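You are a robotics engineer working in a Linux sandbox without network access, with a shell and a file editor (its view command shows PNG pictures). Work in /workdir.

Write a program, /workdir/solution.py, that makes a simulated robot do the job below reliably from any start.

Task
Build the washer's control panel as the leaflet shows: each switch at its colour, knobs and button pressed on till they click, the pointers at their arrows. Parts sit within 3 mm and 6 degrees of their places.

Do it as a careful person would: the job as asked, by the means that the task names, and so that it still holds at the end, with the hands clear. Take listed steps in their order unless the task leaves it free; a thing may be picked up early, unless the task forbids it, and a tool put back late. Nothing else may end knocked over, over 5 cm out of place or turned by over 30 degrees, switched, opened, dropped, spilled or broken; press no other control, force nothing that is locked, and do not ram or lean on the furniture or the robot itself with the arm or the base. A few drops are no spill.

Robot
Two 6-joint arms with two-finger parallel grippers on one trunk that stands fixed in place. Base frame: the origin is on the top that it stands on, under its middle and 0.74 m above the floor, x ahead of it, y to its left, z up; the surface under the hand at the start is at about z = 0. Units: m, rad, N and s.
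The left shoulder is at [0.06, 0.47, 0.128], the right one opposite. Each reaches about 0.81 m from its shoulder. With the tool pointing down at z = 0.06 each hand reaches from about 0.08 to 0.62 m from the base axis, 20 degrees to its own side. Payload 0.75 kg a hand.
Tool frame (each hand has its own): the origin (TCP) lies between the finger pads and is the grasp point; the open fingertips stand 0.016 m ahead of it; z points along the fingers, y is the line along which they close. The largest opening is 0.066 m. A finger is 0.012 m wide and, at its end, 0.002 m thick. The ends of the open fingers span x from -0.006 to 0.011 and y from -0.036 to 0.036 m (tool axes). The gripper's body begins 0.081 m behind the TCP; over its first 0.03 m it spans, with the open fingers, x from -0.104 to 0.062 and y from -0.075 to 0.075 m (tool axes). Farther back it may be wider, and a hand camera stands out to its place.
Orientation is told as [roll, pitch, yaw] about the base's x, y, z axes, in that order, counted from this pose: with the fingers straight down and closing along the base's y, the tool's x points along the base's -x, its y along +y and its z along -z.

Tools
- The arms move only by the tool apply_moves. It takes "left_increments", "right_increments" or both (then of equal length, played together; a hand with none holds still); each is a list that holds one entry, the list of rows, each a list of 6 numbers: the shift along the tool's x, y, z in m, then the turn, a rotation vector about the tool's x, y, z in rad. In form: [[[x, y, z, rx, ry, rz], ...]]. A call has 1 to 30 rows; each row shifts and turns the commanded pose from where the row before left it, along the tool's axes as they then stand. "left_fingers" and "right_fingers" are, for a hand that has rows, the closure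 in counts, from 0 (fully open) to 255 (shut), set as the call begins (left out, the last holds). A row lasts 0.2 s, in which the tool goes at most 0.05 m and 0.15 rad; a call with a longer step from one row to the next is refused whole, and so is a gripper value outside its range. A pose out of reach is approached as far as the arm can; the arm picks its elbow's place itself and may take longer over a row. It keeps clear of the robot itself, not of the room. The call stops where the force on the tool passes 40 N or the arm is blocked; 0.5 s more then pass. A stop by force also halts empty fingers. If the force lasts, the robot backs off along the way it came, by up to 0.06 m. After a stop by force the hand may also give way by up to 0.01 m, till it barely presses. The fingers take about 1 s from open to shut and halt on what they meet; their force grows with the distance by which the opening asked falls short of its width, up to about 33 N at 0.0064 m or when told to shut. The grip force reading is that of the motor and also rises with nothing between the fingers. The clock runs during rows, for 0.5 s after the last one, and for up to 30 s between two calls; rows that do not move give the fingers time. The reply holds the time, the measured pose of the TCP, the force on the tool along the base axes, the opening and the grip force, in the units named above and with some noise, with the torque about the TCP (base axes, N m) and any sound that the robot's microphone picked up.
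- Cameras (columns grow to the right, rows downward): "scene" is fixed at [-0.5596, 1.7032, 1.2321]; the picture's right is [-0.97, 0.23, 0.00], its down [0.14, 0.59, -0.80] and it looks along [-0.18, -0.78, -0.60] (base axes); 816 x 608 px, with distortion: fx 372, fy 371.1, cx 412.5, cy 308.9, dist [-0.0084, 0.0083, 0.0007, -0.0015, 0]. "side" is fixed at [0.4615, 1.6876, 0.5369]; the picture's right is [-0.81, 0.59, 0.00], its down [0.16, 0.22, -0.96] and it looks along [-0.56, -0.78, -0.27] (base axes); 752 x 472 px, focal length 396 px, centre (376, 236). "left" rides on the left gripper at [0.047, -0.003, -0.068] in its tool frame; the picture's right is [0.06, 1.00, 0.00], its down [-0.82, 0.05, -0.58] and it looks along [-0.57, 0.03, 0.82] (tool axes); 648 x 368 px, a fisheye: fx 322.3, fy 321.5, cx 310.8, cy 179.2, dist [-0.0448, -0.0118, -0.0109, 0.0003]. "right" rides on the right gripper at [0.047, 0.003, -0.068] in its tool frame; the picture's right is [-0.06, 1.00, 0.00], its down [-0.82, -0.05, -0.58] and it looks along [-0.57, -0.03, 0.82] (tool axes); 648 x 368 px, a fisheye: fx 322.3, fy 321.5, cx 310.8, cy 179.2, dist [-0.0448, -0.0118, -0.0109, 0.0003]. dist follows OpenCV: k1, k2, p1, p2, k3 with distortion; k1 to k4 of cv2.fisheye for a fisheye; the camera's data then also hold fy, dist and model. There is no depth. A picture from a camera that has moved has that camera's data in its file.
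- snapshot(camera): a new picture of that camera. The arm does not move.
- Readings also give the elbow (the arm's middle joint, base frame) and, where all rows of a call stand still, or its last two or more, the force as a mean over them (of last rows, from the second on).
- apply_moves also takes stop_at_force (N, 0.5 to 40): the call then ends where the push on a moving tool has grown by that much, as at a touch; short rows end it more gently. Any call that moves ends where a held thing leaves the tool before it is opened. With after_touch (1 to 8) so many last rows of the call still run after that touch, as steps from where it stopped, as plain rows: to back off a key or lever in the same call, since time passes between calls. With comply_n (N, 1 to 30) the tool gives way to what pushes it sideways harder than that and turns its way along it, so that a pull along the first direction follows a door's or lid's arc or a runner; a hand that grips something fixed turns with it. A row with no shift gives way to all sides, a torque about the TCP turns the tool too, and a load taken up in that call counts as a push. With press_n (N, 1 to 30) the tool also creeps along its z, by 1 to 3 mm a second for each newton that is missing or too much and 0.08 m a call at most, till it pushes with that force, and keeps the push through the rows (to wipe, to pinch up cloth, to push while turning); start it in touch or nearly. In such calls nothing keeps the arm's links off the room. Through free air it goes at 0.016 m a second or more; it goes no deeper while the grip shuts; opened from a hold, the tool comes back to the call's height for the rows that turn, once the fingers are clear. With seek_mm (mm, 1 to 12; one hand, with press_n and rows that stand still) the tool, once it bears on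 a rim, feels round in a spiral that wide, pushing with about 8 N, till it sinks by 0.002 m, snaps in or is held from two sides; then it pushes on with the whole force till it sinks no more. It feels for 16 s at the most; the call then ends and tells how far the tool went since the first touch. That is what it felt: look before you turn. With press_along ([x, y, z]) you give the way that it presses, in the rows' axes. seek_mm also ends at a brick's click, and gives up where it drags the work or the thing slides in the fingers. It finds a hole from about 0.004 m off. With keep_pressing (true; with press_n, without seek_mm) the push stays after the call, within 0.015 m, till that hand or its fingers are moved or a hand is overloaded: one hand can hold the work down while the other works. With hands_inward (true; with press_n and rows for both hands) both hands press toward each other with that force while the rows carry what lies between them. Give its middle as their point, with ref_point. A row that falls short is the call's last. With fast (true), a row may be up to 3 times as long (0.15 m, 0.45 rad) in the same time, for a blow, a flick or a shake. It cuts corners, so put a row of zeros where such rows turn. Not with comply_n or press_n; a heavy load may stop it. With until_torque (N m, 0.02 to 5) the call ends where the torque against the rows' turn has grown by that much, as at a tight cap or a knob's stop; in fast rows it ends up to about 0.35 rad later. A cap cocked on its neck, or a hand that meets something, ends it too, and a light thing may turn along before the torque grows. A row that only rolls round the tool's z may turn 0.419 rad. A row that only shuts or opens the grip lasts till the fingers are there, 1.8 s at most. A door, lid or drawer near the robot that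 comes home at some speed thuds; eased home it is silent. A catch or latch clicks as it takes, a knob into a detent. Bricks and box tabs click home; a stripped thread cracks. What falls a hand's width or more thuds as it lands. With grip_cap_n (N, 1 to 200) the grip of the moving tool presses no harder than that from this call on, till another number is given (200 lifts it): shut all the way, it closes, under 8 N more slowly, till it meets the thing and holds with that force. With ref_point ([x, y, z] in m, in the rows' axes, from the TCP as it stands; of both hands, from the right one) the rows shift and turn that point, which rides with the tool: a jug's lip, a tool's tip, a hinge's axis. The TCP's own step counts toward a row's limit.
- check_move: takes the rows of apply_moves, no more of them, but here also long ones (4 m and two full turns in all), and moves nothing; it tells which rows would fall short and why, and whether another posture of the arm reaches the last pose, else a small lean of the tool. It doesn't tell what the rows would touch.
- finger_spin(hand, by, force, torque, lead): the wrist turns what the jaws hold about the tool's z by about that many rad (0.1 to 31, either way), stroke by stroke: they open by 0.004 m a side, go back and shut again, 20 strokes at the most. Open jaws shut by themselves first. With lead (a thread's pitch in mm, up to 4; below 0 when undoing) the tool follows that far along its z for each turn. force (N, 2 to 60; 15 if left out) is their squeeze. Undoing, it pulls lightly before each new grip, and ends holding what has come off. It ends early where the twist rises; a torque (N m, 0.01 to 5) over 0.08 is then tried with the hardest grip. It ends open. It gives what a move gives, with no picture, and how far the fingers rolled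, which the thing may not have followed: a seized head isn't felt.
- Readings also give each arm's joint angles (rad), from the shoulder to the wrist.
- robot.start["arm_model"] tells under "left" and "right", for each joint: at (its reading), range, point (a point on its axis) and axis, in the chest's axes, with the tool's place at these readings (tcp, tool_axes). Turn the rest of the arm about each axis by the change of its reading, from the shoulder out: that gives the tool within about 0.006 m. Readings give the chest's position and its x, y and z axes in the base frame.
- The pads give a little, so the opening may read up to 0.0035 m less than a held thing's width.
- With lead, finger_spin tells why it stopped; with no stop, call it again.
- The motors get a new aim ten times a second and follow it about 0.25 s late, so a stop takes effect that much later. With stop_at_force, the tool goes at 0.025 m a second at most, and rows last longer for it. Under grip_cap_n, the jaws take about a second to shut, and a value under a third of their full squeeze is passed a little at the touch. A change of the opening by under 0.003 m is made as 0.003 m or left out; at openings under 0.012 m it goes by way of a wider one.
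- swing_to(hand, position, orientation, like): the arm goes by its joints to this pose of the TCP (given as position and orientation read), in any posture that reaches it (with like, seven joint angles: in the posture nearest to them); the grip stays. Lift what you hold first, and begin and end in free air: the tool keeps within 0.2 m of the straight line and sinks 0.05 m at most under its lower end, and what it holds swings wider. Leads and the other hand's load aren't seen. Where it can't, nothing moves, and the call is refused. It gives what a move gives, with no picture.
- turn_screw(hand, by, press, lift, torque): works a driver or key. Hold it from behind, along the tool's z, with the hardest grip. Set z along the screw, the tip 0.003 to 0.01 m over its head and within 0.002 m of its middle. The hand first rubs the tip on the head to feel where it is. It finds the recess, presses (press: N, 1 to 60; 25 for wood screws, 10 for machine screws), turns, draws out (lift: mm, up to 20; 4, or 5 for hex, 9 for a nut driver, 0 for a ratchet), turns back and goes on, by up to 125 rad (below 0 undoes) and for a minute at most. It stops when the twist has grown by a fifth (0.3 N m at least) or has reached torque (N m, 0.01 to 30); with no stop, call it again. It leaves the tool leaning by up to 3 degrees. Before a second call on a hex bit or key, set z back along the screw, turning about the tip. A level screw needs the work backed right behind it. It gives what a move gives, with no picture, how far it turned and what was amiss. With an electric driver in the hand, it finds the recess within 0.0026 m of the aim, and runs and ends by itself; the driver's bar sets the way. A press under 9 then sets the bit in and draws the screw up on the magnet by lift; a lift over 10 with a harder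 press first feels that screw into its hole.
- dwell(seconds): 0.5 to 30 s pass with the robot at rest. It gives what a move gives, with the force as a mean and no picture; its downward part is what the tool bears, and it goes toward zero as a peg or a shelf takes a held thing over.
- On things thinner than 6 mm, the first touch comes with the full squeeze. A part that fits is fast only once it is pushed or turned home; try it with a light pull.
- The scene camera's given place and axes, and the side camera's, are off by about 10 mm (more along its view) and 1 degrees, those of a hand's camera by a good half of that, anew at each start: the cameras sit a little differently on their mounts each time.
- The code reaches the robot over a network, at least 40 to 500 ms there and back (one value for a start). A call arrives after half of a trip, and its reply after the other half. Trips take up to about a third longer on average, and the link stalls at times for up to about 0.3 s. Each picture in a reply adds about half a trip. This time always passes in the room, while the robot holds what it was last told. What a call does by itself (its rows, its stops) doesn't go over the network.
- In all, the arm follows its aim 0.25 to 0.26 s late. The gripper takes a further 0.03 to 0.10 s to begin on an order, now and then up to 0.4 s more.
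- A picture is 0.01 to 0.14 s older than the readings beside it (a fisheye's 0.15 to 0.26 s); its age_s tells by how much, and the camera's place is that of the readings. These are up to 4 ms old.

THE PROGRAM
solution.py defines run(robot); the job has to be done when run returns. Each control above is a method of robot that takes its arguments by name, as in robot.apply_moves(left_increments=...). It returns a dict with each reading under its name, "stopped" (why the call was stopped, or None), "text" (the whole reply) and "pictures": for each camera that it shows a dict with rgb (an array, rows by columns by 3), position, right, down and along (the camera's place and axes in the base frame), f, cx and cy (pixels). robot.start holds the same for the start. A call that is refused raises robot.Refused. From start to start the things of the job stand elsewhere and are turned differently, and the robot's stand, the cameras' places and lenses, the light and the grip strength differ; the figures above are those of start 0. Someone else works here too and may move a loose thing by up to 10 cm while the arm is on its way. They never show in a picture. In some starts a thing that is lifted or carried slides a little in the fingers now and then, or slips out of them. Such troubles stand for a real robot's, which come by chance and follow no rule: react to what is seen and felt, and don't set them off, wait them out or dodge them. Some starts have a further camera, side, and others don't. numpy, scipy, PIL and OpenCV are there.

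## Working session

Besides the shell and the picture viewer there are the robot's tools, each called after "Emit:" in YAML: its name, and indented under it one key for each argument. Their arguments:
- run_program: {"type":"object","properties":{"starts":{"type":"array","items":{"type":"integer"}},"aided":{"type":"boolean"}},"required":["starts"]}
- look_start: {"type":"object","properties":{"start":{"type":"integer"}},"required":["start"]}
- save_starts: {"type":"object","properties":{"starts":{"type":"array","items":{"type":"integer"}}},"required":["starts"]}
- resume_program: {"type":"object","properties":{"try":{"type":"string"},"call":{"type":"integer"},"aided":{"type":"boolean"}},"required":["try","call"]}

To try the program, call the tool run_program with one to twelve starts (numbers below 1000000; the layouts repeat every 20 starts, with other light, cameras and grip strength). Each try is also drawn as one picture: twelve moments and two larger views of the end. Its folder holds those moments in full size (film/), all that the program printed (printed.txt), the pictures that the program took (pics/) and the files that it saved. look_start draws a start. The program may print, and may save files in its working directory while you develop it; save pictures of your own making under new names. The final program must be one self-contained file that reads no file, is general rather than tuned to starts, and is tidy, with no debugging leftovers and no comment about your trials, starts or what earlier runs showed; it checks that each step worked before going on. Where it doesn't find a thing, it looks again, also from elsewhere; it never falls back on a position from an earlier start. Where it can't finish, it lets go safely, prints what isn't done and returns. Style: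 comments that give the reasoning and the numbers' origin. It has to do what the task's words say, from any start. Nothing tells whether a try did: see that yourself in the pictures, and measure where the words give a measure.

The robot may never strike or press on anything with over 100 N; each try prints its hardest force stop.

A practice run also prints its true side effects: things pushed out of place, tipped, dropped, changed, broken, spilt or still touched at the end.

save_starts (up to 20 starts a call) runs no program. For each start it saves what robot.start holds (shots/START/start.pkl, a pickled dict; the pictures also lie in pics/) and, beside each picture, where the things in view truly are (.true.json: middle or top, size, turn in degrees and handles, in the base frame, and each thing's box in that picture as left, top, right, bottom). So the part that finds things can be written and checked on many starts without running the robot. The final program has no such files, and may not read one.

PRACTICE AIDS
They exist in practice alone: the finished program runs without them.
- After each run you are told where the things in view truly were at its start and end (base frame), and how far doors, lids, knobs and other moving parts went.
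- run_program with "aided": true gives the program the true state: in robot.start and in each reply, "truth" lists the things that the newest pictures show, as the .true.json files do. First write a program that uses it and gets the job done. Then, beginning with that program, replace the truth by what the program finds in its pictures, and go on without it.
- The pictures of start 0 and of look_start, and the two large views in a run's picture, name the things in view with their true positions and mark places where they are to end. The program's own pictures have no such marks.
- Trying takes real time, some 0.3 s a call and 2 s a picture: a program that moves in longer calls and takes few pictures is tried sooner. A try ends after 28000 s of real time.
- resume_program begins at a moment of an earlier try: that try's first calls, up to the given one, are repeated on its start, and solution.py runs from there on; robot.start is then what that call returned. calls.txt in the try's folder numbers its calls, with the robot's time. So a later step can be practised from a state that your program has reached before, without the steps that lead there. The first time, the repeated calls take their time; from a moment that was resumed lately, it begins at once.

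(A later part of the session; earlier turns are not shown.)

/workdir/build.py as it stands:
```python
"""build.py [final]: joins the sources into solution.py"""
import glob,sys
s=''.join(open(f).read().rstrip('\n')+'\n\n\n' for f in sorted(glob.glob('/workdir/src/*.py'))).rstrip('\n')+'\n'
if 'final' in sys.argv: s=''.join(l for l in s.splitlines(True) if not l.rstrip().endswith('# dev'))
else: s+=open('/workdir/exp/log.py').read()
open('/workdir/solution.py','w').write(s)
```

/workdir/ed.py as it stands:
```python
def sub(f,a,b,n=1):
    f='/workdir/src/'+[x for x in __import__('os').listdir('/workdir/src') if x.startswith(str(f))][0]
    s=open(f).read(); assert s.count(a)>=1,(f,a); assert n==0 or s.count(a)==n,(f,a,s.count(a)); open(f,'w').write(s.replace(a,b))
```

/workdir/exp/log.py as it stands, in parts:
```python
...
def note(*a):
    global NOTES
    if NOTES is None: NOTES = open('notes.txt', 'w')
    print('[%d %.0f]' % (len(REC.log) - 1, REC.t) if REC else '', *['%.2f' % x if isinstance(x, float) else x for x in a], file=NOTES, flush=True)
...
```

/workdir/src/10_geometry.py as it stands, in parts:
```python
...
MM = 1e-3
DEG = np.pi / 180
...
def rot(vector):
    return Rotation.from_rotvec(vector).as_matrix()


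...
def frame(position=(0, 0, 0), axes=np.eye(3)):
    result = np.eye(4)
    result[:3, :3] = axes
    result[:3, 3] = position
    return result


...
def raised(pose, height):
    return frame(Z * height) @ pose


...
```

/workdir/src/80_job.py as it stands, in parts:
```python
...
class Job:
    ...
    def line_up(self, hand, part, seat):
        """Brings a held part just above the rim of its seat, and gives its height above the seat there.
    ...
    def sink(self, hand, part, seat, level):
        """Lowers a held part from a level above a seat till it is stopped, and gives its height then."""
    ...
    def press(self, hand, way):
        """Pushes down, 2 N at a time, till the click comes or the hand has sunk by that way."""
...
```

Emit:
run_program:
  starts: [222,226,227,231,232,238]
  aided: true

```text
start 222: the program ran to its end; ended at 2575 s after 1693 calls; force stops 0; side effects: none; picture: runs/014_start222/film.png
truly, at the start (base frame, m): panel chassis middle [0.296, -0.066, 0.021], turned 4.0 degrees; blue switch middle [0.397, 0.356, 0.026], turned -82.0 degrees; red switch middle [0.329, 0.281, 0.026], turned 86.0 degrees; black switch middle [0.379, 0.146, 0.022], turned 99.0 degrees; yellow switch middle [0.251, 0.292, 0.026], turned 95.0 degrees; green switch middle [0.216, 0.206, 0.026], turned 143.0 degrees; printed fascia middle [0.332, -0.381, 0.025], turned 0.0 degrees; small knob middle [0.22, -0.27, 0.014], turned -65.0 degrees; small knob middle [0.28, -0.269, 0.014], turned 179.0 degrees; large knob middle [0.332, -0.27, 0.014], turned -75.0 degrees; small knob middle [0.395, -0.291, 0.014], turned 85.0 degrees; beige knob tray middle [0.332, -0.315, 0.007], turned -90.0 degrees; panel leaflet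 middle [0.592, -0.01, 0.133], turned -90.0 degrees; beige switch tray middle [0.332, 0.295, 0.006], turned -90.0 degrees
truly, at the end (base frame, m): panel chassis middle [0.257, 0.006, 0.021], turned 41.0 degrees; blue switch middle [0.179, -0.056, 0.029], turned 41.0 degrees; red switch middle [0.218, -0.022, 0.029], turned 41.0 degrees; black switch middle [0.26, 0.015, 0.029], turned 41.0 degrees; yellow switch middle [0.301, 0.051, 0.029], turned 41.0 degrees; green switch middle [0.335, 0.081, 0.029], turned 42.0 degrees; printed fascia middle [0.257, 0.007, 0.045], turned 42.0 degrees; small knob middle [0.182, -0.06, 0.048], turned 42.0 degrees; small knob middle [0.304, 0.047, 0.048], turned 42.0 degrees; large knob middle [0.263, 0.012, 0.048], turned 42.0 degrees; small knob middle [0.221, -0.025, 0.048], turned 42.0 degrees; start button middle [0.338, 0.078, 0.046], turned -48.0 degrees; beige knob tray middle [0.332, -0.315, 0.007], turned -90.0 degrees; beige switch tray middle [0.332, 0.295, 0.006], turned -90.0 degrees; blue tape gun middle [0.111, 0.694, 0.029], turned 10.0 degrees
The panel is built.

start 226: the program ran to its end; ended at 3418 s after 1958 calls; force stops 0; side effects: none; picture: runs/014_start226/film.png
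truly, at the start (base frame, m): panel chassis middle [0.341, -0.004, 0.021], turned -94.0 degrees; blue switch middle [0.435, 0.367, 0.026], turned -79.0 degrees; red switch middle [0.386, 0.316, 0.026], turned -70.0 degrees; black switch middle [0.457, 0.12, 0.022], turned 124.0 degrees; yellow switch middle [0.302, 0.342, 0.026], turned -82.0 degrees; green switch middle [0.354, 0.205, 0.026], turned 63.0 degrees; printed fascia middle [0.395, -0.46, 0.025], turned -3.0 degrees; small knob middle [0.272, -0.311, 0.014], turned 71.0 degrees; small knob middle [0.309, -0.26, 0.014], turned -134.0 degrees; large knob middle [0.363, -0.293, 0.014], turned -79.0 degrees; small knob middle [0.421, -0.267, 0.014], turned -34.0 degrees; start button middle [0.475, -0.3, 0.012], turned -94.0 degrees; beige knob tray middle [0.36, -0.338, 0.007], turned -94.0 degrees; panel leaflet middle [0.642, -0.01, 0.133], turned -90.0 degrees; beige switch tray middle [0.373, 0.303, 0.006], turned -87.0 degrees
truly, at the end (base frame, m): panel chassis middle [0.231, -0.011, 0.021], turned -136.0 degrees; blue switch middle [0.306, 0.055, 0.029], turned -136.0 degrees; red switch middle [0.269, 0.019, 0.029], turned -136.0 degrees; black switch middle [0.229, -0.02, 0.029], turned -136.0 degrees; yellow switch middle [0.189, -0.058, 0.029], turned -136.0 degrees; green switch middle [0.157, -0.089, 0.029], turned -136.0 degrees; printed fascia middle [0.231, -0.01, 0.045], turned -136.0 degrees; small knob middle [0.302, 0.059, 0.048], turned -134.0 degrees; small knob middle [0.266, 0.023, 0.048], turned -135.0 degrees; large knob middle [0.225, -0.016, 0.048], turned -136.0 degrees; small knob middle [0.186, -0.054, 0.048], turned -136.0 degrees; start button middle [0.154, -0.086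, 0.046], turned 127.0 degrees; beige knob tray middle [0.36, -0.338, 0.007], turned -94.0 degrees; beige switch tray middle [0.373, 0.303, 0.006], turned -87.0 degrees; blue tape gun middle [0.161, 0.694, 0.029], turned 10.0 degrees
Fitting the small knob: it doesn't go in
The panel is built.

start 227: the program ran to its end; ended at 2607 s after 1676 calls; force stops 0; side effects: none; picture: runs/014_start227/film.png
truly, at the start (base frame, m): panel chassis middle [0.303, -0.029, 0.021], turned 180.0 degrees; blue switch middle [0.433, 0.424, 0.026], turned -82.0 degrees; red switch middle [0.34, 0.343, 0.026], turned 121.0 degrees; black switch middle [0.433, 0.304, 0.026], turned -86.0 degrees; yellow switch middle [0.288, 0.394, 0.026], turned -76.0 degrees; green switch middle [0.282, 0.197, 0.022], turned 33.0 degrees; printed fascia middle [0.328, -0.41, 0.021], turned 22.0 degrees; small knob middle [0.271, -0.207, 0.014], turned 47.0 degrees; small knob middle [0.326, -0.19, 0.014], turned -130.0 degrees; large knob middle [0.385, -0.26, 0.014], turned 29.0 degrees; small knob middle [0.451, -0.185, 0.014], turned -18.0 degrees; start button middle [0.494, -0.22, 0.012], turned -90.0 degrees; beige knob tray middle [0.382, -0.265, 0.007], turned -90.0 degrees; panel leaflet middle [0.642, 0.04, 0.133], turned -90.0 degrees; beige switch tray middle [0.368, 0.363, 0.006], turned -90.0 degrees
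truly, at the end (base frame, m): panel chassis middle [0.265, 0.003, 0.021], turned -167.0 degrees; blue switch middle [0.364, 0.02, 0.029], turned -167.0 degrees; red switch middle [0.314, 0.009, 0.029], turned -167.0 degrees; black switch middle [0.259, -0.004, 0.029], turned -167.0 degrees; yellow switch middle [0.205, -0.016, 0.029], turned -167.0 degrees; green switch middle [0.161, -0.026, 0.029], turned -167.0 degrees; printed fascia middle [0.265, 0.003, 0.045], turned -167.0 degrees; small knob middle [0.204, -0.011, 0.048], turned -167.0 degrees; small knob middle [0.363, 0.025, 0.048], turned -166.0 degrees; large knob middle [0.258, 0.001, 0.048], turned -166.0 degrees; small knob middle [0.312, 0.014, 0.048], turned -167.0 degrees; start button middle [0.16, -0.021, 0.046], turned 99.0 degrees; beige switch tray middle [0.368, 0.363, 0.006], turned -90.0 degrees; beige knob tray middle [0.382, -0.265, 0.007], turned -90.0 degrees
The panel is built.

start 231: the program ran to its end; ended at 2915 s after 1615 calls; force stops 0; side effects: none; picture: runs/014_start231/film.png
truly, at the start (base frame, m): panel chassis middle [0.342, 0.082, 0.021], turned -45.0 degrees; blue switch middle [0.397, 0.456, 0.026], turned -82.0 degrees; red switch middle [0.333, 0.425, 0.026], turned 25.0 degrees; black switch middle [0.373, 0.292, 0.026], turned -76.0 degrees; yellow switch middle [0.217, 0.363, 0.026], turned 123.0 degrees; green switch middle [0.228, 0.314, 0.026], turned 87.0 degrees; printed fascia middle [0.317, -0.278, 0.025], turned 4.0 degrees; small knob middle [0.221, -0.194, 0.014], turned 5.0 degrees; small knob middle [0.253, -0.141, 0.014], turned -126.0 degrees; large knob middle [0.31, -0.167, 0.014], turned -71.0 degrees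; small knob middle [0.368, -0.102, 0.014], turned 146.0 degrees; start button middle [0.422, -0.16, 0.012], turned -86.0 degrees; beige knob tray middle [0.313, -0.212, 0.007], turned -86.0 degrees; panel leaflet middle [0.592, 0.09, 0.133], turned -90.0 degrees; beige switch tray middle [0.332, 0.395, 0.006], turned -90.0 degrees
truly, at the end (base frame, m): panel chassis middle [0.252, -0.019, 0.021], turned 8.0 degrees; blue switch middle [0.153, -0.027, 0.029], turned 8.0 degrees; red switch middle [0.204, -0.021, 0.029], turned 8.0 degrees; black switch middle [0.26, -0.013, 0.029], turned 8.0 degrees; yellow switch middle [0.314, -0.005, 0.029], turned 8.0 degrees; green switch middle [0.359, 0.001, 0.029], turned 8.0 degrees; printed fascia middle [0.253, -0.019, 0.045], turned 8.0 degrees; small knob middle [0.205, -0.026, 0.048], turned 8.0 degrees; small knob middle [0.153, -0.032, 0.048], turned 7.0 degrees; large knob middle [0.261, -0.018, 0.048], turned 8.0 degrees; small knob middle [0.315, -0.01, 0.048], turned 7.0 degrees; start button middle [0.36, -0.004, 0.046], turned -78.0 degrees; beige switch tray middle [0.332, 0.395, 0.006], turned -90.0 degrees; beige knob tray middle [0.313, -0.211, 0.007], turned -86.0 degrees; panel leaflet middle [0.592, 0.09, 0.133], turned -90.0 degrees
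The panel is built.

start 232: the program ran to its end; ended at 2698 s after 1587 calls; force stops 0; side effects: none; picture: runs/014_start232/film.png
truly, at the start (base frame, m): panel chassis middle [0.31, 0.048, 0.021], turned 27.0 degrees; blue switch middle [0.397, 0.456, 0.026], turned -82.0 degrees; red switch middle [0.337, 0.374, 0.026], turned 34.0 degrees; black switch middle [0.394, 0.222, 0.022], turned -71.0 degrees; yellow switch middle [0.252, 0.426, 0.026], turned -76.0 degrees; green switch middle [0.224, 0.227, 0.022], turned -19.0 degrees; printed fascia middle [0.323, -0.279, 0.025], turned -1.0 degrees; small knob middle [0.236, -0.195, 0.014], turned 61.0 degrees; small knob middle [0.268, -0.137, 0.014], turned -131.0 degrees; large knob middle [0.324, -0.168, 0.014], turned -76.0 degrees; small knob middle [0.402, -0.118, 0.014], turned 33.0 degrees; start button middle [0.436, -0.169, 0.012], turned -91.0 degrees; beige knob tray middle [0.323, -0.213, 0.007], turned -91.0 degrees; panel leaflet middle [0.592, 0.09, 0.133], turned -90.0 degrees; beige switch tray middle [0.332, 0.395, 0.006], turned -90.0 degrees
truly, at the end (base frame, m): panel chassis middle [0.316, -0.02, 0.021], turned -3.0 degrees; blue switch middle [0.217, -0.009, 0.029], turned -3.0 degrees; red switch middle [0.269, -0.012, 0.029], turned -3.0 degrees; black switch middle [0.324, -0.015, 0.029], turned -3.0 degrees; yellow switch middle [0.379, -0.018, 0.029], turned -3.0 degrees; green switch middle [0.424, -0.02, 0.029], turned -3.0 degrees; printed fascia middle [0.316, -0.02, 0.045], turned -3.0 degrees; small knob middle [0.268, -0.017, 0.048], turned -2.0 degrees; small knob middle [0.216, -0.014, 0.048], turned -3.0 degrees; large knob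 middle [0.324, -0.02, 0.048], turned -3.0 degrees; small knob middle [0.379, -0.023, 0.048], turned -3.0 degrees; start button middle [0.424, -0.025, 0.046], turned -89.0 degrees; beige switch tray middle [0.332, 0.395, 0.006], turned -90.0 degrees; beige knob tray middle [0.322, -0.21, 0.007], turned -90.0 degrees; panel leaflet middle [0.592, 0.09, 0.133], turned -90.0 degrees
The panel is built.

start 238: the program ran to its end; ended at 2932 s after 1675 calls; force stops 0; side effects: none; picture: runs/014_start238/film.png
truly, at the start (base frame, m): panel chassis middle [0.248, 0.032, 0.021], turned 119.0 degrees; blue switch middle [0.397, 0.406, 0.026], turned -82.0 degrees; red switch middle [0.327, 0.344, 0.026], turned -100.0 degrees; black switch middle [0.359, 0.284, 0.026], turned 93.0 degrees; yellow switch middle [0.232, 0.379, 0.026], turned 115.0 degrees; green switch middle [0.278, 0.31, 0.026], turned 92.0 degrees; printed fascia middle [0.286, -0.347, 0.025], turned 167.0 degrees; small knob middle [0.225, -0.164, 0.014], turned -15.0 degrees; small knob middle [0.288, -0.164, 0.014], turned 53.0 degrees; large knob middle [0.332, -0.22, 0.014], turned -75.0 degrees; small knob middle [0.388, -0.19, 0.014], turned -30.0 degrees; start button middle [0.444, -0.22, 0.012], turned -90.0 degrees; beige knob tray middle [0.332, -0.265, 0.007], turned -90.0 degrees; panel leaflet middle [0.592, 0.04, 0.133], turned -90.0 degrees; beige switch tray middle [0.332, 0.345, 0.006], turned -90.0 degrees
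truly, at the end (base frame, m): panel chassis middle [0.248, 0.032, 0.021], turned 119.0 degrees; blue switch middle [0.293, -0.057, 0.029], turned 119.0 degrees; red switch middle [0.268, -0.012, 0.029], turned 119.0 degrees; black switch middle [0.24, 0.037, 0.029], turned 119.0 degrees; yellow switch middle [0.213, 0.085, 0.029], turned 119.0 degrees; green switch middle [0.191, 0.124, 0.029], turned 119.0 degrees; printed fascia middle [0.248, 0.032, 0.045], turned 120.0 degrees; small knob middle [0.272, -0.01, 0.048], turned 120.0 degrees; small knob middle [0.297, -0.055, 0.048], turned 120.0 degrees; large knob middle [0.244, 0.039, 0.048], turned 120.0 degrees; small knob middle [0.217, 0.087, 0.048], turned 120.0 degrees; start button middle [0.195, 0.127, 0.046], turned 33.0 degrees; beige switch tray middle [0.332, 0.345, 0.006], turned -90.0 degrees; beige knob tray middle [0.332, -0.265, 0.007], turned -90.0 degrees; panel leaflet middle [0.592, 0.04, 0.133], turned -90.0 degrees
The panel is built.
```

```bash
cd /workdir && cp old/final_013.py solution.py; cat > c11.py <<'EOF'
import re,glob,collections,numpy as np
S=collections.defaultdict(lambda:[0,0]); N=collections.Counter(); rest=[]
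for f in sorted(glob.glob('runs/014*/notes.txt')):
    for ln in open(f):
        if ' JAM ' not in ln: continue
        w=ln.split(' JAM ')[1].split(); kind=w[0]; res=w[3:-2]; half=6 if kind in('knob','button') else 4
        kind='cap' if half==6 else kind
        N[kind,'all']+=1; N[kind,'stopped']+=bool(res)
        for j,r in enumerate(res):
            s,v=r.split(':'); ok=float(v.split('/')[0])<half
            S[kind,s,'first' if j==0 else 'later'][0]+=ok; S[kind,s,'first' if j==0 else 'later'][1]+=1
        if res and not ok: N[kind,'never']+=1; rest.append(f.split('/')[1][-3:]+' '+ln.strip())
print(N)
for k in sorted(S): print(k,S[k])
print('\n'.join(rest))
EOF
python3 c11.py
```

```text
Counter({('cap', 'all'): 210, ('switch', 'all'): 120, ('cap', 'stopped'): 79, ('switch', 'stopped'): 30, ('fascia', 'all'): 24, ('fascia', 'stopped'): 8, ('cap', 'never'): 2})
('cap', 'push', 'first') [9, 13]
('cap', 'push', 'later') [1, 3]
('cap', 'rock', 'first') [23, 24]
('cap', 'rock', 'later') [6, 9]
('cap', 'twist', 'first') [12, 17]
('cap', 'twist', 'later') [3, 5]
('cap', 'wiggle', 'first') [21, 25]
('cap', 'wiggle', 'later') [2, 4]
('fascia', 'push', 'first') [3, 3]
('fascia', 'twist', 'first') [3, 3]
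('fascia', 'wiggle', 'first') [2, 2]
('switch', 'push', 'first') [7, 7]
('switch', 'push', 'later') [1, 4]
('switch', 'rock', 'first') [4, 8]
('switch', 'rock', 'later') [2, 2]
('switch', 'twist', 'first') [5, 8]
('switch', 'twist', 'later') [0, 1]
('switch', 'wiggle', 'first') [7, 7]
('switch', 'wiggle', 'later') [4, 4]
222 [1541 2349] JAM button 0.3 10.5 twist:11.5/2 push:11.3/8 wiggle:11.3/6 rock:11.7/-0 stretch 539
226 [1323 2338] JAM knob 0.1 9.8 twist:9.9/11 wiggle:10.0/9 rock:8.8/1 push:8.4/15 stretch 507
```

```bash
cd /workdir && python3 - <<'EOF'
from ed import sub
sub(80,'''            # It is stopped either by the rim or by the seat; half way between them tells which.
            if self.sink(hand, part, aim, self.line_up(hand, part, aim)) < part.rim / 2 or "snap" in hand.heard:
                break
''','''            height = self.sink(hand, part, aim, self.line_up(hand, part, aim))
            # It is stopped either by the rim or by the seat; half way between them tells which.
            for _ in range(2):
                if height > part.rim / 2 and "snap" not in hand.heard:
                    height = self.wriggle(hand, part, aim, height)
            if height < part.rim / 2 or "snap" in hand.heard:
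                break
''')
sub(80,'''"""Brings a held part to its seat. If it lands on the rim, it is lifted, seen anew and aimed a little aside."""''','''"""Brings a held part to its seat. If it stays on the rim, it is lifted, seen anew and aimed a little aside."""''')
sub(80,'''            self.press(hand, 4 * MM)

    def step(''','''            self.press(hand, max(height, 1 * MM) + 3 * MM)

    def step(''')
sub(80,'''    def set_pointer(self''','''    def wriggle(self, hand, part, seat, height):
        """Frees a part that is caught at a height above its seat, and gives the height to which it then sinks.

        Friction can hold it on the very bevel that should guide it. Shifted and rocked under a light push, it slips.
        """
        level = height - 3 * MM
        # A long part is rocked less, so that its ends rise by 1.5 mm at most.
        rock = min(2 * DEG, 1.5 * MM / part.half[0])
        for (shift, turn), way in product([(2 * MM, 0), (0, rock)], (X, Y, -X, -Y)):
            if self.step(hand, part, raised(seat, level) @ frame(shift * way, rot(turn * way)), False)[2] < 1.5 * MM:
                break
        note("  wriggled", height * 1e3)  # dev
        return self.sink(hand, part, seat, level)

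    def set_pointer(self''')
EOF
python3 build.py final && python3 lint.py | tail -3; python3 build.py && (timeout 500 python3 sim.py 13 2>&1 | tail -3)
```

```text
unused arg guesses floor
unused arg width grasp
undefined set() lines 1988
The panel is built.
13 time 973.799999999996 pictures 64 cpu 93.6610835
```

Emit:
run_program:
  starts: [212,213,214,215,216,217,218,219,220,221,223,225]
  aided: true

```text
start 212: the program ran to its end; ended at 1084 s after 584 calls; force stops 0; side effects: none; picture: runs/015_start212/film.png
truly, at the start (base frame, m): panel chassis middle [0.31, 0.048, 0.021], turned 27.0 degrees; blue switch middle [0.397, 0.456, 0.026], turned -82.0 degrees; red switch middle [0.337, 0.374, 0.026], turned 34.0 degrees; black switch middle [0.394, 0.222, 0.022], turned -71.0 degrees; yellow switch middle [0.252, 0.426, 0.026], turned -76.0 degrees; green switch middle [0.224, 0.227, 0.022], turned -19.0 degrees; printed fascia middle [0.323, -0.279, 0.025], turned -1.0 degrees; small knob middle [0.236, -0.195, 0.014], turned 61.0 degrees; small knob middle [0.268, -0.137, 0.014], turned -131.0 degrees; large knob middle [0.324, -0.168, 0.014], turned -76.0 degrees; small knob middle [0.402, -0.118, 0.014], turned 33.0 degrees; start button middle [0.436, -0.169, 0.012], turned -91.0 degrees; beige knob tray middle [0.323, -0.213, 0.007], turned -91.0 degrees; panel leaflet middle [0.592, 0.09, 0.133], turned -90.0 degrees; beige switch tray middle [0.332, 0.395, 0.006], turned -90.0 degrees
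truly, at the end (base frame, m): panel chassis middle [0.319, -0.018, 0.021], turned -2.0 degrees; blue switch middle [0.219, -0.01, 0.029], turned -2.0 degrees; red switch middle [0.271, -0.011, 0.029], turned -2.0 degrees; black switch middle [0.327, -0.013, 0.029], turned -2.0 degrees; yellow switch middle [0.382, -0.015, 0.029], turned -2.0 degrees; green switch middle [0.427, -0.017, 0.029], turned -1.0 degrees; printed fascia middle [0.319, -0.018, 0.045], turned -2.0 degrees; small knob middle [0.382, -0.02, 0.048], turned -2.0 degrees; small knob middle [0.219, -0.015, 0.048], turned -2.0 degrees; large knob middle [0.327, -0.018, 0.048], turned -2.0 degrees; small knob middle [0.271, -0.016, 0.048], turned -1.0 degrees; start button middle [0.426, -0.022, 0.046], turned -91.0 degrees; beige switch tray middle [0.332, 0.395, 0.006], turned -90.0 degrees; beige knob tray middle [0.323, -0.213, 0.007], turned -91.0 degrees; panel leaflet middle [0.592, 0.09, 0.133], turned -90.0 degrees
The panel is built.

start 213: the program ran to its end; ended at 1129 s after 588 calls; force stops 0; side effects: none; picture: runs/015_start213/film.png
truly, at the start (base frame, m): panel chassis middle [0.36, 0.106, 0.021], turned -24.0 degrees; blue switch middle [0.436, 0.455, 0.026], turned -79.0 degrees; red switch middle [0.391, 0.37, 0.026], turned -12.0 degrees; black switch middle [0.456, 0.304, 0.026], turned -115.0 degrees; yellow switch middle [0.277, 0.346, 0.026], turned -149.0 degrees; green switch middle [0.274, 0.283, 0.026], turned 93.0 degrees; printed fascia middle [0.382, -0.281, 0.025], turned 0.0 degrees; small knob middle [0.303, -0.206, 0.014], turned -52.0 degrees; small knob middle [0.327, -0.109, 0.014], turned 111.0 degrees; large knob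 middle [0.385, -0.197, 0.014], turned -119.0 degrees; small knob middle [0.45, -0.054, 0.01], turned -110.0 degrees; start button middle [0.494, -0.17, 0.012], turned -90.0 degrees; beige knob tray middle [0.382, -0.215, 0.007], turned -90.0 degrees; panel leaflet middle [0.648, 0.093, 0.133], turned -90.0 degrees; beige switch tray middle [0.374, 0.391, 0.006], turned -87.0 degrees
truly, at the end (base frame, m): panel chassis middle [0.25, 0.004, 0.021], turned 11.0 degrees; blue switch middle [0.151, -0.01, 0.029], turned 11.0 degrees; red switch middle [0.202, 0.0, 0.029], turned 11.0 degrees; black switch middle [0.257, 0.01, 0.029], turned 11.0 degrees; yellow switch middle [0.311, 0.022, 0.029], turned 11.0 degrees; green switch middle [0.355, 0.03, 0.029], turned 12.0 degrees; printed fascia middle [0.25, 0.004, 0.045], turned 11.0 degrees; small knob middle [0.203, -0.005, 0.048], turned 11.0 degrees; small knob middle [0.152, -0.015, 0.048], turned 11.0 degrees; large knob middle [0.258, 0.005, 0.048], turned 11.0 degrees; small knob middle [0.312, 0.017, 0.048], turned 11.0 degrees; start button middle [0.356, 0.025, 0.046], turned -77.0 degrees; beige switch tray middle [0.374, 0.391, 0.006], turned -87.0 degrees; beige knob tray middle [0.382, -0.215, 0.007], turned -90.0 degrees; panel leaflet middle [0.648, 0.093, 0.133], turned -90.0 degrees
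The panel is built.

start 214: the program ran to its end; ended at 1247 s after 657 calls; force stops 0; side effects: none; picture: runs/015_start214/film.png
truly, at the start (base frame, m): panel chassis middle [0.353, 0.112, 0.021], turned 129.0 degrees; blue switch middle [0.392, 0.456, 0.026], turned -83.0 degrees; red switch middle [0.307, 0.432, 0.026], turned 1.0 degrees; black switch middle [0.404, 0.288, 0.026], turned 124.0 degrees; yellow switch middle [0.247, 0.428, 0.026], turned -77.0 degrees; green switch middle [0.248, 0.292, 0.026], turned 113.0 degrees; printed fascia middle [0.278, -0.335, 0.024], turned 162.0 degrees; small knob middle [0.22, -0.17, 0.014], turned -65.0 degrees; small knob middle [0.253, -0.111, 0.014], turned 175.0 degrees; large knob middle [0.332, -0.17, 0.014], turned -75.0 degrees; small knob middle [0.357, -0.109, 0.014], turned -77.0 degrees; start button middle [0.444, -0.17, 0.012], turned -90.0 degrees; beige knob tray middle [0.332, -0.215, 0.007], turned -90.0 degrees; panel leaflet middle [0.592, 0.09, 0.133], turned -90.0 degrees; beige switch tray middle [0.327, 0.396, 0.006], turned -91.0 degrees
truly, at the end (base frame, m): panel chassis middle [0.252, 0.064, 0.021], turned 166.0 degrees; blue switch middle [0.348, 0.035, 0.029], turned 167.0 degrees; red switch middle [0.298, 0.048, 0.029], turned 166.0 degrees; black switch middle [0.244, 0.061, 0.029], turned 166.0 degrees; yellow switch middle [0.19, 0.075, 0.029], turned 165.0 degrees; green switch middle [0.147, 0.086, 0.029], turned 166.0 degrees; printed fascia middle [0.253, 0.065, 0.045], turned 166.0 degrees; small knob middle [0.191, 0.079, 0.048], turned 166.0 degrees; small knob middle [0.299, 0.053, 0.048], turned 166.0 degrees; large knob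 middle [0.245, 0.066, 0.048], turned 166.0 degrees; small knob middle [0.35, 0.04, 0.048], turned 168.0 degrees; start button middle [0.148, 0.091, 0.046], turned 75.0 degrees; beige switch tray middle [0.327, 0.396, 0.006], turned -91.0 degrees; beige knob tray middle [0.33, -0.217, 0.007], turned -90.0 degrees; panel leaflet middle [0.592, 0.09, 0.133], turned -90.0 degrees
The panel is built.

start 215: the program ran to its end; ended at 839 s after 394 calls; force stops 0; side effects: none; picture: runs/015_start215/film.png
truly, at the start (base frame, m): panel chassis middle [0.372, 0.159, 0.021], turned 19.0 degrees; blue switch middle [0.447, 0.456, 0.026], turned -82.0 degrees; red switch middle [0.385, 0.395, 0.026], turned 40.0 degrees; black switch middle [0.468, 0.3, 0.026], turned -74.0 degrees; yellow switch middle [0.305, 0.444, 0.026], turned 106.0 degrees; green switch middle [0.284, 0.376, 0.026], turned -64.0 degrees; printed fascia middle [0.42, -0.335, 0.025], turned -180.0 degrees; small knob middle [0.278, -0.213, 0.014], turned -53.0 degrees; small knob middle [0.424, -0.048, 0.01], turned 11.0 degrees; large knob middle [0.427, -0.192, 0.014], turned 61.0 degrees; small knob middle [0.46, -0.11, 0.014], turned -137.0 degrees; start button middle [0.494, -0.17, 0.012], turned -90.0 degrees; beige knob tray middle [0.382, -0.215, 0.007], turned -90.0 degrees; beige switch tray middle [0.382, 0.395, 0.006], turned -90.0 degrees; panel leaflet middle [0.642, 0.09, 0.133], turned -90.0 degrees
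truly, at the end (base frame, m): panel chassis middle [0.251, 0.003, 0.021], turned 34.0 degrees; blue switch middle [0.165, -0.048, 0.029], turned 34.0 degrees; red switch middle [0.208, -0.019, 0.029], turned 34.0 degrees; black switch middle [0.255, 0.012, 0.029], turned 34.0 degrees; yellow switch middle [0.3, 0.043, 0.029], turned 34.0 degrees; green switch middle [0.338, 0.068, 0.029], turned 34.0 degrees; printed fascia middle [0.42, -0.335, 0.025], turned -180.0 degrees; small knob middle [0.278, -0.213, 0.014], turned -53.0 degrees; small knob middle [0.424, -0.048, 0.01], turned 11.0 degrees; large knob middle [0.427, -0.192, 0.014], turned 61.0 degrees; small knob middle [0.46, -0.11, 0.014], turned -137.0 degrees; start button middle [0.494, -0.17, 0.012], turned -90.0 degrees; beige switch tray middle [0.382, 0.395, 0.006], turned -90.0 degrees; beige knob tray middle [0.382, -0.215, 0.007], turned -90.0 degrees; panel leaflet middle [0.642, 0.09, 0.133], turned -90.0 degrees
Fitting the fascia: the right hand can't get at the fascia
Fitting the fascia: the right hand can't get at the fascia
Fitting the fascia: the right hand can't get at the fascia
Fitting the fascia: the right hand can't get at the fascia
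Fitting the fascia: the right hand can't get at the fascia
Fitting the fascia: the right hand can't get at the fascia
Fitting the fascia: the right hand can't get at the fascia
Fitting the fascia: the right hand can't get at the fascia
Fitting the fascia: the right hand can't get at the fascia
Stopped: the fascia couldn't be fitted
Not fitted: fascia, small knob, small knob, large knob, small knob, button

start 216: the program ran to its end; ended at 1225 s after 595 calls; force stops 0; side effects: none; picture: runs/015_start216/film.png
truly, at the start (base frame, m): panel chassis middle [0.234, 0.022, 0.021], turned -12.0 degrees; blue switch middle [0.372, 0.36, 0.026], turned -78.0 degrees; red switch middle [0.307, 0.274, 0.026], turned -30.0 degrees; black switch middle [0.38, 0.24, 0.026], turned -82.0 degrees; yellow switch middle [0.235, 0.263, 0.026], turned -126.0 degrees; green switch middle [0.285, 0.188, 0.026], turned 77.0 degrees; printed fascia middle [0.409, -0.428, 0.025], turned -154.0 degrees; small knob middle [0.22, -0.244, 0.014], turned -50.0 degrees; small knob middle [0.274, -0.3, 0.014], turned -18.0 degrees; large knob middle [0.37, -0.136, 0.01], turned -48.0 degrees; small knob middle [0.385, -0.255, 0.014], turned -29.0 degrees; start button middle [0.441, -0.284, 0.012], turned -89.0 degrees; panel leaflet middle [0.592, -0.01, 0.133], turned -90.0 degrees; beige switch tray middle [0.311, 0.295, 0.006], turned -86.0 degrees; beige knob tray middle [0.33, -0.33, 0.007], turned -89.0 degrees
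truly, at the end (base frame, m): panel chassis middle [0.232, -0.018, 0.021], turned -28.0 degrees; blue switch middle [0.146, 0.033, 0.029], turned -28.0 degrees; red switch middle [0.192, 0.009, 0.029], turned -28.0 degrees; black switch middle [0.242, -0.017, 0.029], turned -28.0 degrees; yellow switch middle [0.29, -0.043, 0.029], turned -28.0 degrees; green switch middle [0.33, -0.064, 0.029], turned -28.0 degrees; printed fascia middle [0.232, -0.018, 0.045], turned -28.0 degrees; small knob middle [0.143, 0.029, 0.048], turned -28.0 degrees; small knob middle [0.19, 0.005, 0.048], turned -28.0 degrees; large knob middle [0.239, -0.022, 0.048], turned -28.0 degrees; small knob middle [0.288, -0.047, 0.048], turned -28.0 degrees; start button middle [0.328, -0.069, 0.046], turned -119.0 degrees; beige knob tray middle [0.33, -0.331, 0.007], turned -89.0 degrees; beige switch tray middle [0.311, 0.295, 0.006], turned -86.0 degrees; blue tape gun middle [0.111, 0.694, 0.029], turned 10.0 degrees; panel leaflet middle [0.592, -0.01, 0.133], turned -90.0 degrees
The panel is built.

start 217: the program ran to its end; ended at 1215 s after 607 calls; force stops 0; side effects: none; picture: runs/015_start217/film.png
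truly, at the start (base frame, m): panel chassis middle [0.231, 0.127, 0.021], turned 6.0 degrees; blue switch middle [0.389, 0.468, 0.026], turned -85.0 degrees; red switch middle [0.339, 0.411, 0.026], turned -49.0 degrees; black switch middle [0.373, 0.311, 0.026], turned 83.0 degrees; yellow switch middle [0.232, 0.431, 0.026], turned -47.0 degrees; green switch middle [0.261, 0.373, 0.026], turned 18.0 degrees; printed fascia middle [0.34, -0.32, 0.025], turned 36.0 degrees; small knob middle [0.22, -0.17, 0.014], turned -65.0 degrees; small knob middle [0.276, -0.14, 0.014], turned -130.0 degrees; large knob middle [0.33, -0.112, 0.014], turned 4.0 degrees; small knob middle [0.382, -0.114, 0.014], turned -117.0 degrees; start button middle [0.444, -0.17, 0.012], turned -90.0 degrees; panel leaflet middle [0.597, 0.106, 0.133], turned -91.0 degrees; beige switch tray middle [0.321, 0.411, 0.006], turned -93.0 degrees; beige knob tray middle [0.332, -0.215, 0.007], turned -90.0 degrees
truly, at the end (base frame, m): panel chassis middle [0.255, -0.002, 0.021], turned 1.0 degrees; blue switch middle [0.155, 0.001, 0.029], turned 1.0 degrees; red switch middle [0.207, 0.002, 0.029], turned 1.0 degrees; black switch middle [0.263, 0.003, 0.029], turned 1.0 degrees; yellow switch middle [0.318, 0.004, 0.029], turned 1.0 degrees; green switch middle [0.363, 0.006, 0.029], turned 1.0 degrees; printed fascia middle [0.255, -0.002, 0.045], turned 1.0 degrees; small knob middle [0.318, -0.001, 0.048], turned 2.0 degrees; small knob middle [0.155, -0.004, 0.048], turned 1.0 degrees; large knob middle [0.263, -0.002, 0.048], turned 1.0 degrees; small knob middle [0.207, -0.003, 0.048], turned 0.0 degrees; start button middle [0.363, 0.001, 0.046], turned -88.0 degrees; beige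 switch tray middle [0.321, 0.411, 0.006], turned -93.0 degrees; beige knob tray middle [0.33, -0.213, 0.007], turned -89.0 degrees; panel leaflet middle [0.597, 0.106, 0.133], turned -91.0 degrees
The panel is built.

start 218: the program ran to its end; ended at 1319 s after 638 calls; force stops 0; side effects: none; picture: runs/015_start218/film.png
truly, at the start (base frame, m): panel chassis middle [0.248, 0.032, 0.021], turned 119.0 degrees; blue switch middle [0.397, 0.406, 0.026], turned -82.0 degrees; red switch middle [0.327, 0.344, 0.026], turned -100.0 degrees; black switch middle [0.359, 0.284, 0.026], turned 93.0 degrees; yellow switch middle [0.232, 0.379, 0.026], turned 115.0 degrees; green switch middle [0.278, 0.31, 0.026], turned 92.0 degrees; printed fascia middle [0.286, -0.347, 0.025], turned 167.0 degrees; small knob middle [0.225, -0.164, 0.014], turned -15.0 degrees; small knob middle [0.288, -0.164, 0.014], turned 53.0 degrees; large knob middle [0.332, -0.22, 0.014], turned -75.0 degrees; small knob middle [0.388, -0.19, 0.014], turned -30.0 degrees; start button middle [0.444, -0.22, 0.012], turned -90.0 degrees; beige knob tray middle [0.332, -0.265, 0.007], turned -90.0 degrees; panel leaflet middle [0.592, 0.04, 0.133], turned -90.0 degrees; beige switch tray middle [0.332, 0.345, 0.006], turned -90.0 degrees
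truly, at the end (base frame, m): panel chassis middle [0.249, 0.03, 0.021], turned 119.0 degrees; blue switch middle [0.294, -0.059, 0.029], turned 119.0 degrees; red switch middle [0.269, -0.014, 0.029], turned 119.0 degrees; black switch middle [0.241, 0.035, 0.029], turned 119.0 degrees; yellow switch middle [0.214, 0.083, 0.029], turned 120.0 degrees; green switch middle [0.192, 0.123, 0.029], turned 119.0 degrees; printed fascia middle [0.249, 0.031, 0.045], turned 120.0 degrees; small knob middle [0.273, -0.011, 0.048], turned 119.0 degrees; small knob middle [0.298, -0.057, 0.048], turned 120.0 degrees; large knob middle [0.245, 0.038, 0.048], turned 120.0 degrees; small knob middle [0.218, 0.085, 0.048], turned 120.0 degrees; start button middle [0.196, 0.125, 0.046], turned 37.0 degrees; beige switch tray middle [0.332, 0.345, 0.006], turned -90.0 degrees; beige knob tray middle [0.33, -0.269, 0.007], turned -91.0 degrees; panel leaflet middle [0.592, 0.04, 0.133], turned -90.0 degrees
The panel is built.

start 219: the program ran to its end; ended at 1219 s after 616 calls; force stops 0; side effects: none; picture: runs/015_start219/film.png
truly, at the start (base frame, m): panel chassis middle [0.302, 0.145, 0.021], turned -13.0 degrees; blue switch middle [0.397, 0.456, 0.026], turned -82.0 degrees; red switch middle [0.327, 0.394, 0.026], turned -100.0 degrees; black switch middle [0.37, 0.327, 0.026], turned 56.0 degrees; yellow switch middle [0.243, 0.442, 0.026], turned 123.0 degrees; green switch middle [0.298, 0.304, 0.026], turned 57.0 degrees; printed fascia middle [0.399, -0.309, 0.025], turned 158.0 degrees; small knob middle [0.239, -0.052, 0.01], turned -45.0 degrees; small knob middle [0.276, -0.14, 0.014], turned -130.0 degrees; large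 knob middle [0.344, -0.037, 0.01], turned 10.0 degrees; small knob middle [0.394, -0.126, 0.014], turned 106.0 degrees; start button middle [0.444, -0.17, 0.012], turned -90.0 degrees; beige knob tray middle [0.332, -0.215, 0.007], turned -90.0 degrees; beige switch tray middle [0.332, 0.395, 0.006], turned -90.0 degrees; panel leaflet middle [0.601, 0.084, 0.133], turned -90.0 degrees
truly, at the end (base frame, m): panel chassis middle [0.246, 0.031, 0.021], turned 10.0 degrees; blue switch middle [0.147, 0.019, 0.029], turned 10.0 degrees; red switch middle [0.198, 0.028, 0.029], turned 10.0 degrees; black switch middle [0.253, 0.037, 0.029], turned 10.0 degrees; yellow switch middle [0.307, 0.047, 0.029], turned 10.0 degrees; green switch middle [0.352, 0.055, 0.029], turned 10.0 degrees; printed fascia middle [0.246, 0.032, 0.045], turned 10.0 degrees; small knob middle [0.308, 0.042, 0.048], turned 9.0 degrees; small knob middle [0.148, 0.014, 0.048], turned 10.0 degrees; large knob middle [0.254, 0.033, 0.048], turned 10.0 degrees; small knob middle [0.199, 0.023, 0.048], turned 11.0 degrees; start button middle [0.353, 0.05, 0.046], turned -80.0 degrees; beige switch tray middle [0.332, 0.395, 0.006], turned -90.0 degrees; beige knob tray middle [0.331, -0.21, 0.007], turned -89.0 degrees; panel leaflet middle [0.601, 0.084, 0.133], turned -90.0 degrees
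The panel is built.

start 220: the program ran to its end; ended at 1328 s after 628 calls; force stops 0; side effects: none; picture: runs/015_start220/film.png
truly, at the start (base frame, m): panel chassis middle [0.234, 0.089, 0.021], turned -87.0 degrees; blue switch middle [0.39, 0.447, 0.026], turned -83.0 degrees; red switch middle [0.334, 0.395, 0.026], turned 27.0 degrees; black switch middle [0.388, 0.326, 0.026], turned -87.0 degrees; yellow switch middle [0.22, 0.364, 0.026], turned -4.0 degrees; green switch middle [0.297, 0.314, 0.026], turned -122.0 degrees; printed fascia middle [0.39, -0.3, 0.025], turned 165.0 degrees; small knob middle [0.229, -0.193, 0.014], turned 173.0 degrees; small knob middle [0.253, -0.138, 0.014], turned -132.0 degrees; large knob middle [0.308, -0.17, 0.014], turned -77.0 degrees; small knob middle [0.361, -0.179, 0.014], turned 86.0 degrees; start button middle [0.42, -0.174, 0.012], turned -92.0 degrees; beige knob tray middle [0.306, -0.215, 0.007], turned -92.0 degrees; panel leaflet middle [0.592, 0.09, 0.133], turned -90.0 degrees; beige switch tray middle [0.324, 0.387, 0.006], turned -91.0 degrees
truly, at the end (base frame, m): panel chassis middle [0.299, -0.013, 0.021], turned -1.0 degrees; blue switch middle [0.199, -0.006, 0.029], turned -1.0 degrees; red switch middle [0.252, -0.007, 0.029], turned -1.0 degrees; black switch middle [0.307, -0.008, 0.029], turned -1.0 degrees; yellow switch middle [0.362, -0.008, 0.029], turned -1.0 degrees; green switch middle [0.407, -0.009, 0.029], turned 0.0 degrees; printed fascia middle [0.299, -0.012, 0.045], turned -1.0 degrees; small knob middle [0.362, -0.013, 0.048], turned -1.0 degrees; small knob middle [0.252, -0.012, 0.048], turned -1.0 degrees; large knob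 middle [0.307, -0.013, 0.048], turned -1.0 degrees; small knob middle [0.199, -0.011, 0.048], turned -1.0 degrees; start button middle [0.407, -0.014, 0.046], turned -91.0 degrees; beige switch tray middle [0.324, 0.387, 0.006], turned -91.0 degrees; beige knob tray middle [0.308, -0.219, 0.007], turned -93.0 degrees; panel leaflet middle [0.592, 0.09, 0.133], turned -90.0 degrees
The panel is built.

start 221: the program ran to its end; ended at 1052 s after 572 calls; force stops 0; side effects: none; picture: runs/015_start221/film.png
truly, at the start (base frame, m): panel chassis middle [0.349, 0.04, 0.021], turned 167.0 degrees; blue switch middle [0.427, 0.397, 0.026], turned -83.0 degrees; red switch middle [0.337, 0.374, 0.026], turned -57.0 degrees; black switch middle [0.404, 0.323, 0.026], turned -58.0 degrees; yellow switch middle [0.282, 0.369, 0.026], turned -77.0 degrees; green switch middle [0.283, 0.227, 0.026], turned 89.0 degrees; printed fascia middle [0.448, -0.365, 0.024], turned -149.0 degrees; small knob middle [0.291, -0.094, 0.01], turned 116.0 degrees; small knob middle [0.331, -0.158, 0.014], turned 85.0 degrees; large knob middle [0.376, -0.09, 0.01], turned -136.0 degrees; small knob middle [0.435, -0.176, 0.014], turned 6.0 degrees; start button middle [0.494, -0.22, 0.012], turned -90.0 degrees; beige knob tray middle [0.382, -0.265, 0.007], turned -90.0 degrees; beige switch tray middle [0.361, 0.337, 0.006], turned -91.0 degrees; panel leaflet middle [0.642, 0.04, 0.133], turned -90.0 degrees
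truly, at the end (base frame, m): panel chassis middle [0.349, 0.04, 0.021], turned 167.0 degrees; blue switch middle [0.446, 0.013, 0.029], turned 167.0 degrees; red switch middle [0.395, 0.025, 0.029], turned 167.0 degrees; black switch middle [0.341, 0.037, 0.029], turned 168.0 degrees; yellow switch middle [0.287, 0.049, 0.029], turned 167.0 degrees; green switch middle [0.243, 0.06, 0.029], turned 167.0 degrees; printed fascia middle [0.349, 0.041, 0.045], turned 167.0 degrees; small knob middle [0.447, 0.018, 0.048], turned 167.0 degrees; small knob middle [0.396, 0.03, 0.048], turned 165.0 degrees; large knob middle [0.342, 0.042, 0.048], turned 168.0 degrees; small knob middle [0.288, 0.054, 0.048], turned 167.0 degrees; start button middle [0.244, 0.065, 0.046], turned 77.0 degrees; beige switch tray middle [0.361, 0.337, 0.006], turned -91.0 degrees; beige knob tray middle [0.382, -0.265, 0.007], turned -90.0 degrees
The panel is built.

start 223: the program ran to its end; ended at 1246 s after 639 calls; force stops 0; side effects: none; picture: runs/015_start223/film.png
truly, at the start (base frame, m): panel chassis middle [0.235, 0.119, 0.021], turned 16.0 degrees; blue switch middle [0.397, 0.456, 0.026], turned -82.0 degrees; red switch middle [0.337, 0.366, 0.026], turned 11.0 degrees; black switch middle [0.387, 0.248, 0.022], turned -37.0 degrees; yellow switch middle [0.252, 0.426, 0.026], turned -76.0 degrees; green switch middle [0.222, 0.317, 0.026], turned -172.0 degrees; printed fascia middle [0.274, -0.334, 0.024], turned -174.0 degrees; small knob middle [0.231, -0.187, 0.014], turned -122.0 degrees; small knob middle [0.255, -0.11, 0.014], turned 47.0 degrees; large knob middle [0.361, -0.233, 0.014], turned 172.0 degrees; small knob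 middle [0.398, -0.041, 0.01], turned -78.0 degrees; start button middle [0.444, -0.17, 0.012], turned -90.0 degrees; beige knob tray middle [0.332, -0.215, 0.007], turned -90.0 degrees; panel leaflet middle [0.592, 0.09, 0.133], turned -90.0 degrees; beige switch tray middle [0.332, 0.395, 0.006], turned -90.0 degrees
truly, at the end (base frame, m): panel chassis middle [0.236, 0.003, 0.021], turned 23.0 degrees; blue switch middle [0.142, -0.03, 0.029], turned 23.0 degrees; red switch middle [0.19, -0.01, 0.029], turned 23.0 degrees; black switch middle [0.242, 0.011, 0.029], turned 23.0 degrees; yellow switch middle [0.293, 0.032, 0.029], turned 23.0 degrees; green switch middle [0.334, 0.05, 0.029], turned 23.0 degrees; printed fascia middle [0.236, 0.004, 0.045], turned 23.0 degrees; small knob middle [0.192, -0.015, 0.048], turned 23.0 degrees; small knob middle [0.144, -0.035, 0.048], turned 22.0 degrees; large knob middle [0.244, 0.006, 0.048], turned 22.0 degrees; small knob middle [0.295, 0.028, 0.048], turned 23.0 degrees; start button middle [0.336, 0.045, 0.046], turned -65.0 degrees; beige switch tray middle [0.332, 0.395, 0.006], turned -90.0 degrees; beige knob tray middle [0.333, -0.218, 0.007], turned -91.0 degrees; panel leaflet middle [0.592, 0.09, 0.133], turned -90.0 degrees
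The panel is built.

start 225: the program ran to its end; ended at 1230 s after 616 calls; force stops 0; side effects: none; picture: runs/015_start225/film.png
truly, at the start (base frame, m): panel chassis middle [0.242, 0.111, 0.021], turned -157.0 degrees; blue switch middle [0.391, 0.447, 0.026], turned -85.0 degrees; red switch middle [0.326, 0.401, 0.026], turned -90.0 degrees; black switch middle [0.346, 0.291, 0.026], turned -108.0 degrees; yellow switch middle [0.214, 0.419, 0.026], turned 134.0 degrees; green switch middle [0.227, 0.308, 0.026], turned -121.0 degrees; printed fascia middle [0.426, -0.32, 0.024], turned 0.0 degrees; small knob middle [0.283, -0.056, 0.01], turned 124.0 degrees; small knob middle [0.25, -0.161, 0.014], turned -128.0 degrees; large knob middle [0.296, -0.219, 0.014], turned -7.0 degrees; small knob middle [0.369, -0.193, 0.014], turned -147.0 degrees; start button middle [0.419, -0.184, 0.012], turned -88.0 degrees; beige knob tray middle [0.309, -0.233, 0.007], turned -88.0 degrees; panel leaflet middle [0.592, 0.09, 0.133], turned -90.0 degrees; beige switch tray middle [0.324, 0.39, 0.006], turned -93.0 degrees
truly, at the end (base frame, m): panel chassis middle [0.258, 0.036, 0.021], turned 167.0 degrees; blue switch middle [0.354, 0.007, 0.029], turned 167.0 degrees; red switch middle [0.304, 0.02, 0.029], turned 167.0 degrees; black switch middle [0.249, 0.032, 0.029], turned 167.0 degrees; yellow switch middle [0.195, 0.045, 0.029], turned 166.0 degrees; green switch middle [0.152, 0.056, 0.029], turned 167.0 degrees; printed fascia middle [0.259, 0.036, 0.045], turned 167.0 degrees; small knob middle [0.197, 0.05, 0.048], turned 167.0 degrees; small knob middle [0.305, 0.024, 0.048], turned 167.0 degrees; large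 knob middle [0.25, 0.037, 0.048], turned 167.0 degrees; small knob middle [0.355, 0.012, 0.048], turned 168.0 degrees; start button middle [0.153, 0.061, 0.046], turned 76.0 degrees; beige switch tray middle [0.324, 0.39, 0.006], turned -93.0 degrees; beige knob tray middle [0.306, -0.236, 0.007], turned -88.0 degrees; panel leaflet middle [0.592, 0.09, 0.133], turned -90.0 degrees
The panel is built.
```

```bash
cd /workdir; grep -n "surveyed\|tray\|plan\|INSPECT\|TROUBLE\|searched\|fascia" runs/015_start215/notes.txt | cut -c1-200 | head -40; python3 c8.py 015 | head -20
```

```text
36:[50 105] tray [(array([385. , 387.5]), np.float64(0.0))]
37:[50 105] tray [(array([ 377.5, -222.5]), np.float64(0.0))]
38:[50 105] surveyed fascia w0.82 n270 [ 414 -341   12] 179 err [ 6.2 10.8  0.7  0.2  0.4 -0.8] tilt22
39:[50 105] surveyed blue switch w0.68 n42 [446 448   4] -83 err [ 8.   3.6  0.1  0.3  0.1 -1.2] tilt0
40:[50 105] surveyed red switch w0.74 n63 [393 384   3] 39 err [-1.1 -8.  -1.4 -0.5 -0.3 -0.9] tilt0
41:[50 105] surveyed black switch w0.73 n41 [466 290   4] -76 err [ 9.3 -0.   0.1  0.1 -0.  -1.5] tilt0
42:[50 105] surveyed yellow switch w0.79 n62 [314 440   4] 105 err [-6.7 -2.6 -0.  -0.3 -0.1 -0.9] tilt0
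43:[50 105] surveyed green switch w0.80 n62 [283 369   3] -64 err [ 6.4  1.4 -0.7 -0.2 -0.3 -0.2] tilt0
44:[50 105] surveyed button w0.56 n26 [ 490 -179    2] 0 err [ 9.2 -4.  -1.5  0.   0.1 89.9] tilt0
45:[50 105] surveyed large knob w0.56 n43 [ 423 -201    2] 59 err [-10.3  -0.8  -2.1   0.    0.2  -1.7] tilt0
46:[50 105] surveyed small knob w0.56 n47 [ 273 -220    3] -53 err [ 2.3 -8.2 -1.1 -0.3 -0.1 -0. ] tilt0
47:[50 105] surveyed small knob w0.55 n41 [ 456 -119    3] -138 err [ 9.1  4.5 -1.3  0.1 -0.3 -0.8] tilt0
48:[50 105] surveyed small knob w0.47 n41 [418 -59   3] 10 err [-7.9 -9.3  3.  -0.3  0.2 -1.2] tilt0
160:[248 477] plan [('right', array([-132.5,  -27. ,   26. ]), array([-105. , -181.9]))]
195:[294 573] INSPECTED, unseen: []
196:[294 573] TROUBLE fascia the right hand can't get at the fascia
197:[302 589] searched fascia w0.80 n325 [ 413 -338   14] 179 err [ 6.9  7.1  1.3 -0.1  0.2 -0.7] tilt22
201:[305 602] TROUBLE fascia the right hand can't get at the fascia
202:[313 616] searched fascia w0.80 n327 [ 413 -339   14] 179 err [ 6.8  7.3  1.9 -0.   0.3 -0.7] tilt22
206:[316 628] TROUBLE fascia the right hand can't get at the fascia
207:[324 642] searched fascia w0.80 n323 [ 413 -338   14] 179 err [ 6.5  7.1  1.5  0.   0.3 -0.6] tilt22
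211:[327 657] TROUBLE fascia the right hand can't get at the fascia
212:[335 672] searched fascia w0.81 n325 [ 413 -339   14] 179 err [ 6.7  7.5  1.5  0.2  0.3 -0.6] tilt22
216:[338 684] TROUBLE fascia the right hand can't get at the fascia
217:[346 700] searched fascia w0.82 n336 [ 413 -339   14] 179 err [ 6.7  7.4  1.5 -0.1  0.3 -0.6] tilt22
221:[349 716] TROUBLE fascia the right hand can't get at the fascia
222:[357 730] searched fascia w0.79 n319 [ 413 -338   14] 179 err [ 6.7  7.3  1.4  0.   0.3 -0.7] tilt22
226:[360 742] TROUBLE fascia the right hand can't get at the fascia
227:[368 757] searched fascia w0.79 n321 [ 414 -338   14] 179 err [ 6.5  7.2  1.6 -0.   0.3 -0.6] tilt22
231:[371 770] TROUBLE fascia the right hand can't get at the fascia
232:[379 786] searched fascia w0.79 n329 [ 413 -338   14] 179 err [ 6.6  7.3  1.7 -0.1  0.3 -0.7] tilt22
236:[382 802] TROUBLE fascia the right hand can't get at the fascia
237:[390 818] searched fascia w0.80 n322 [ 414 -338   14] 179 err [ 6.4  7.3  1.4  0.1  0.3 -0.7] tilt22
switch {1: 59, 2: 1}
fascia {1: 11}
knob {1: 44}
button {1: 11}
```

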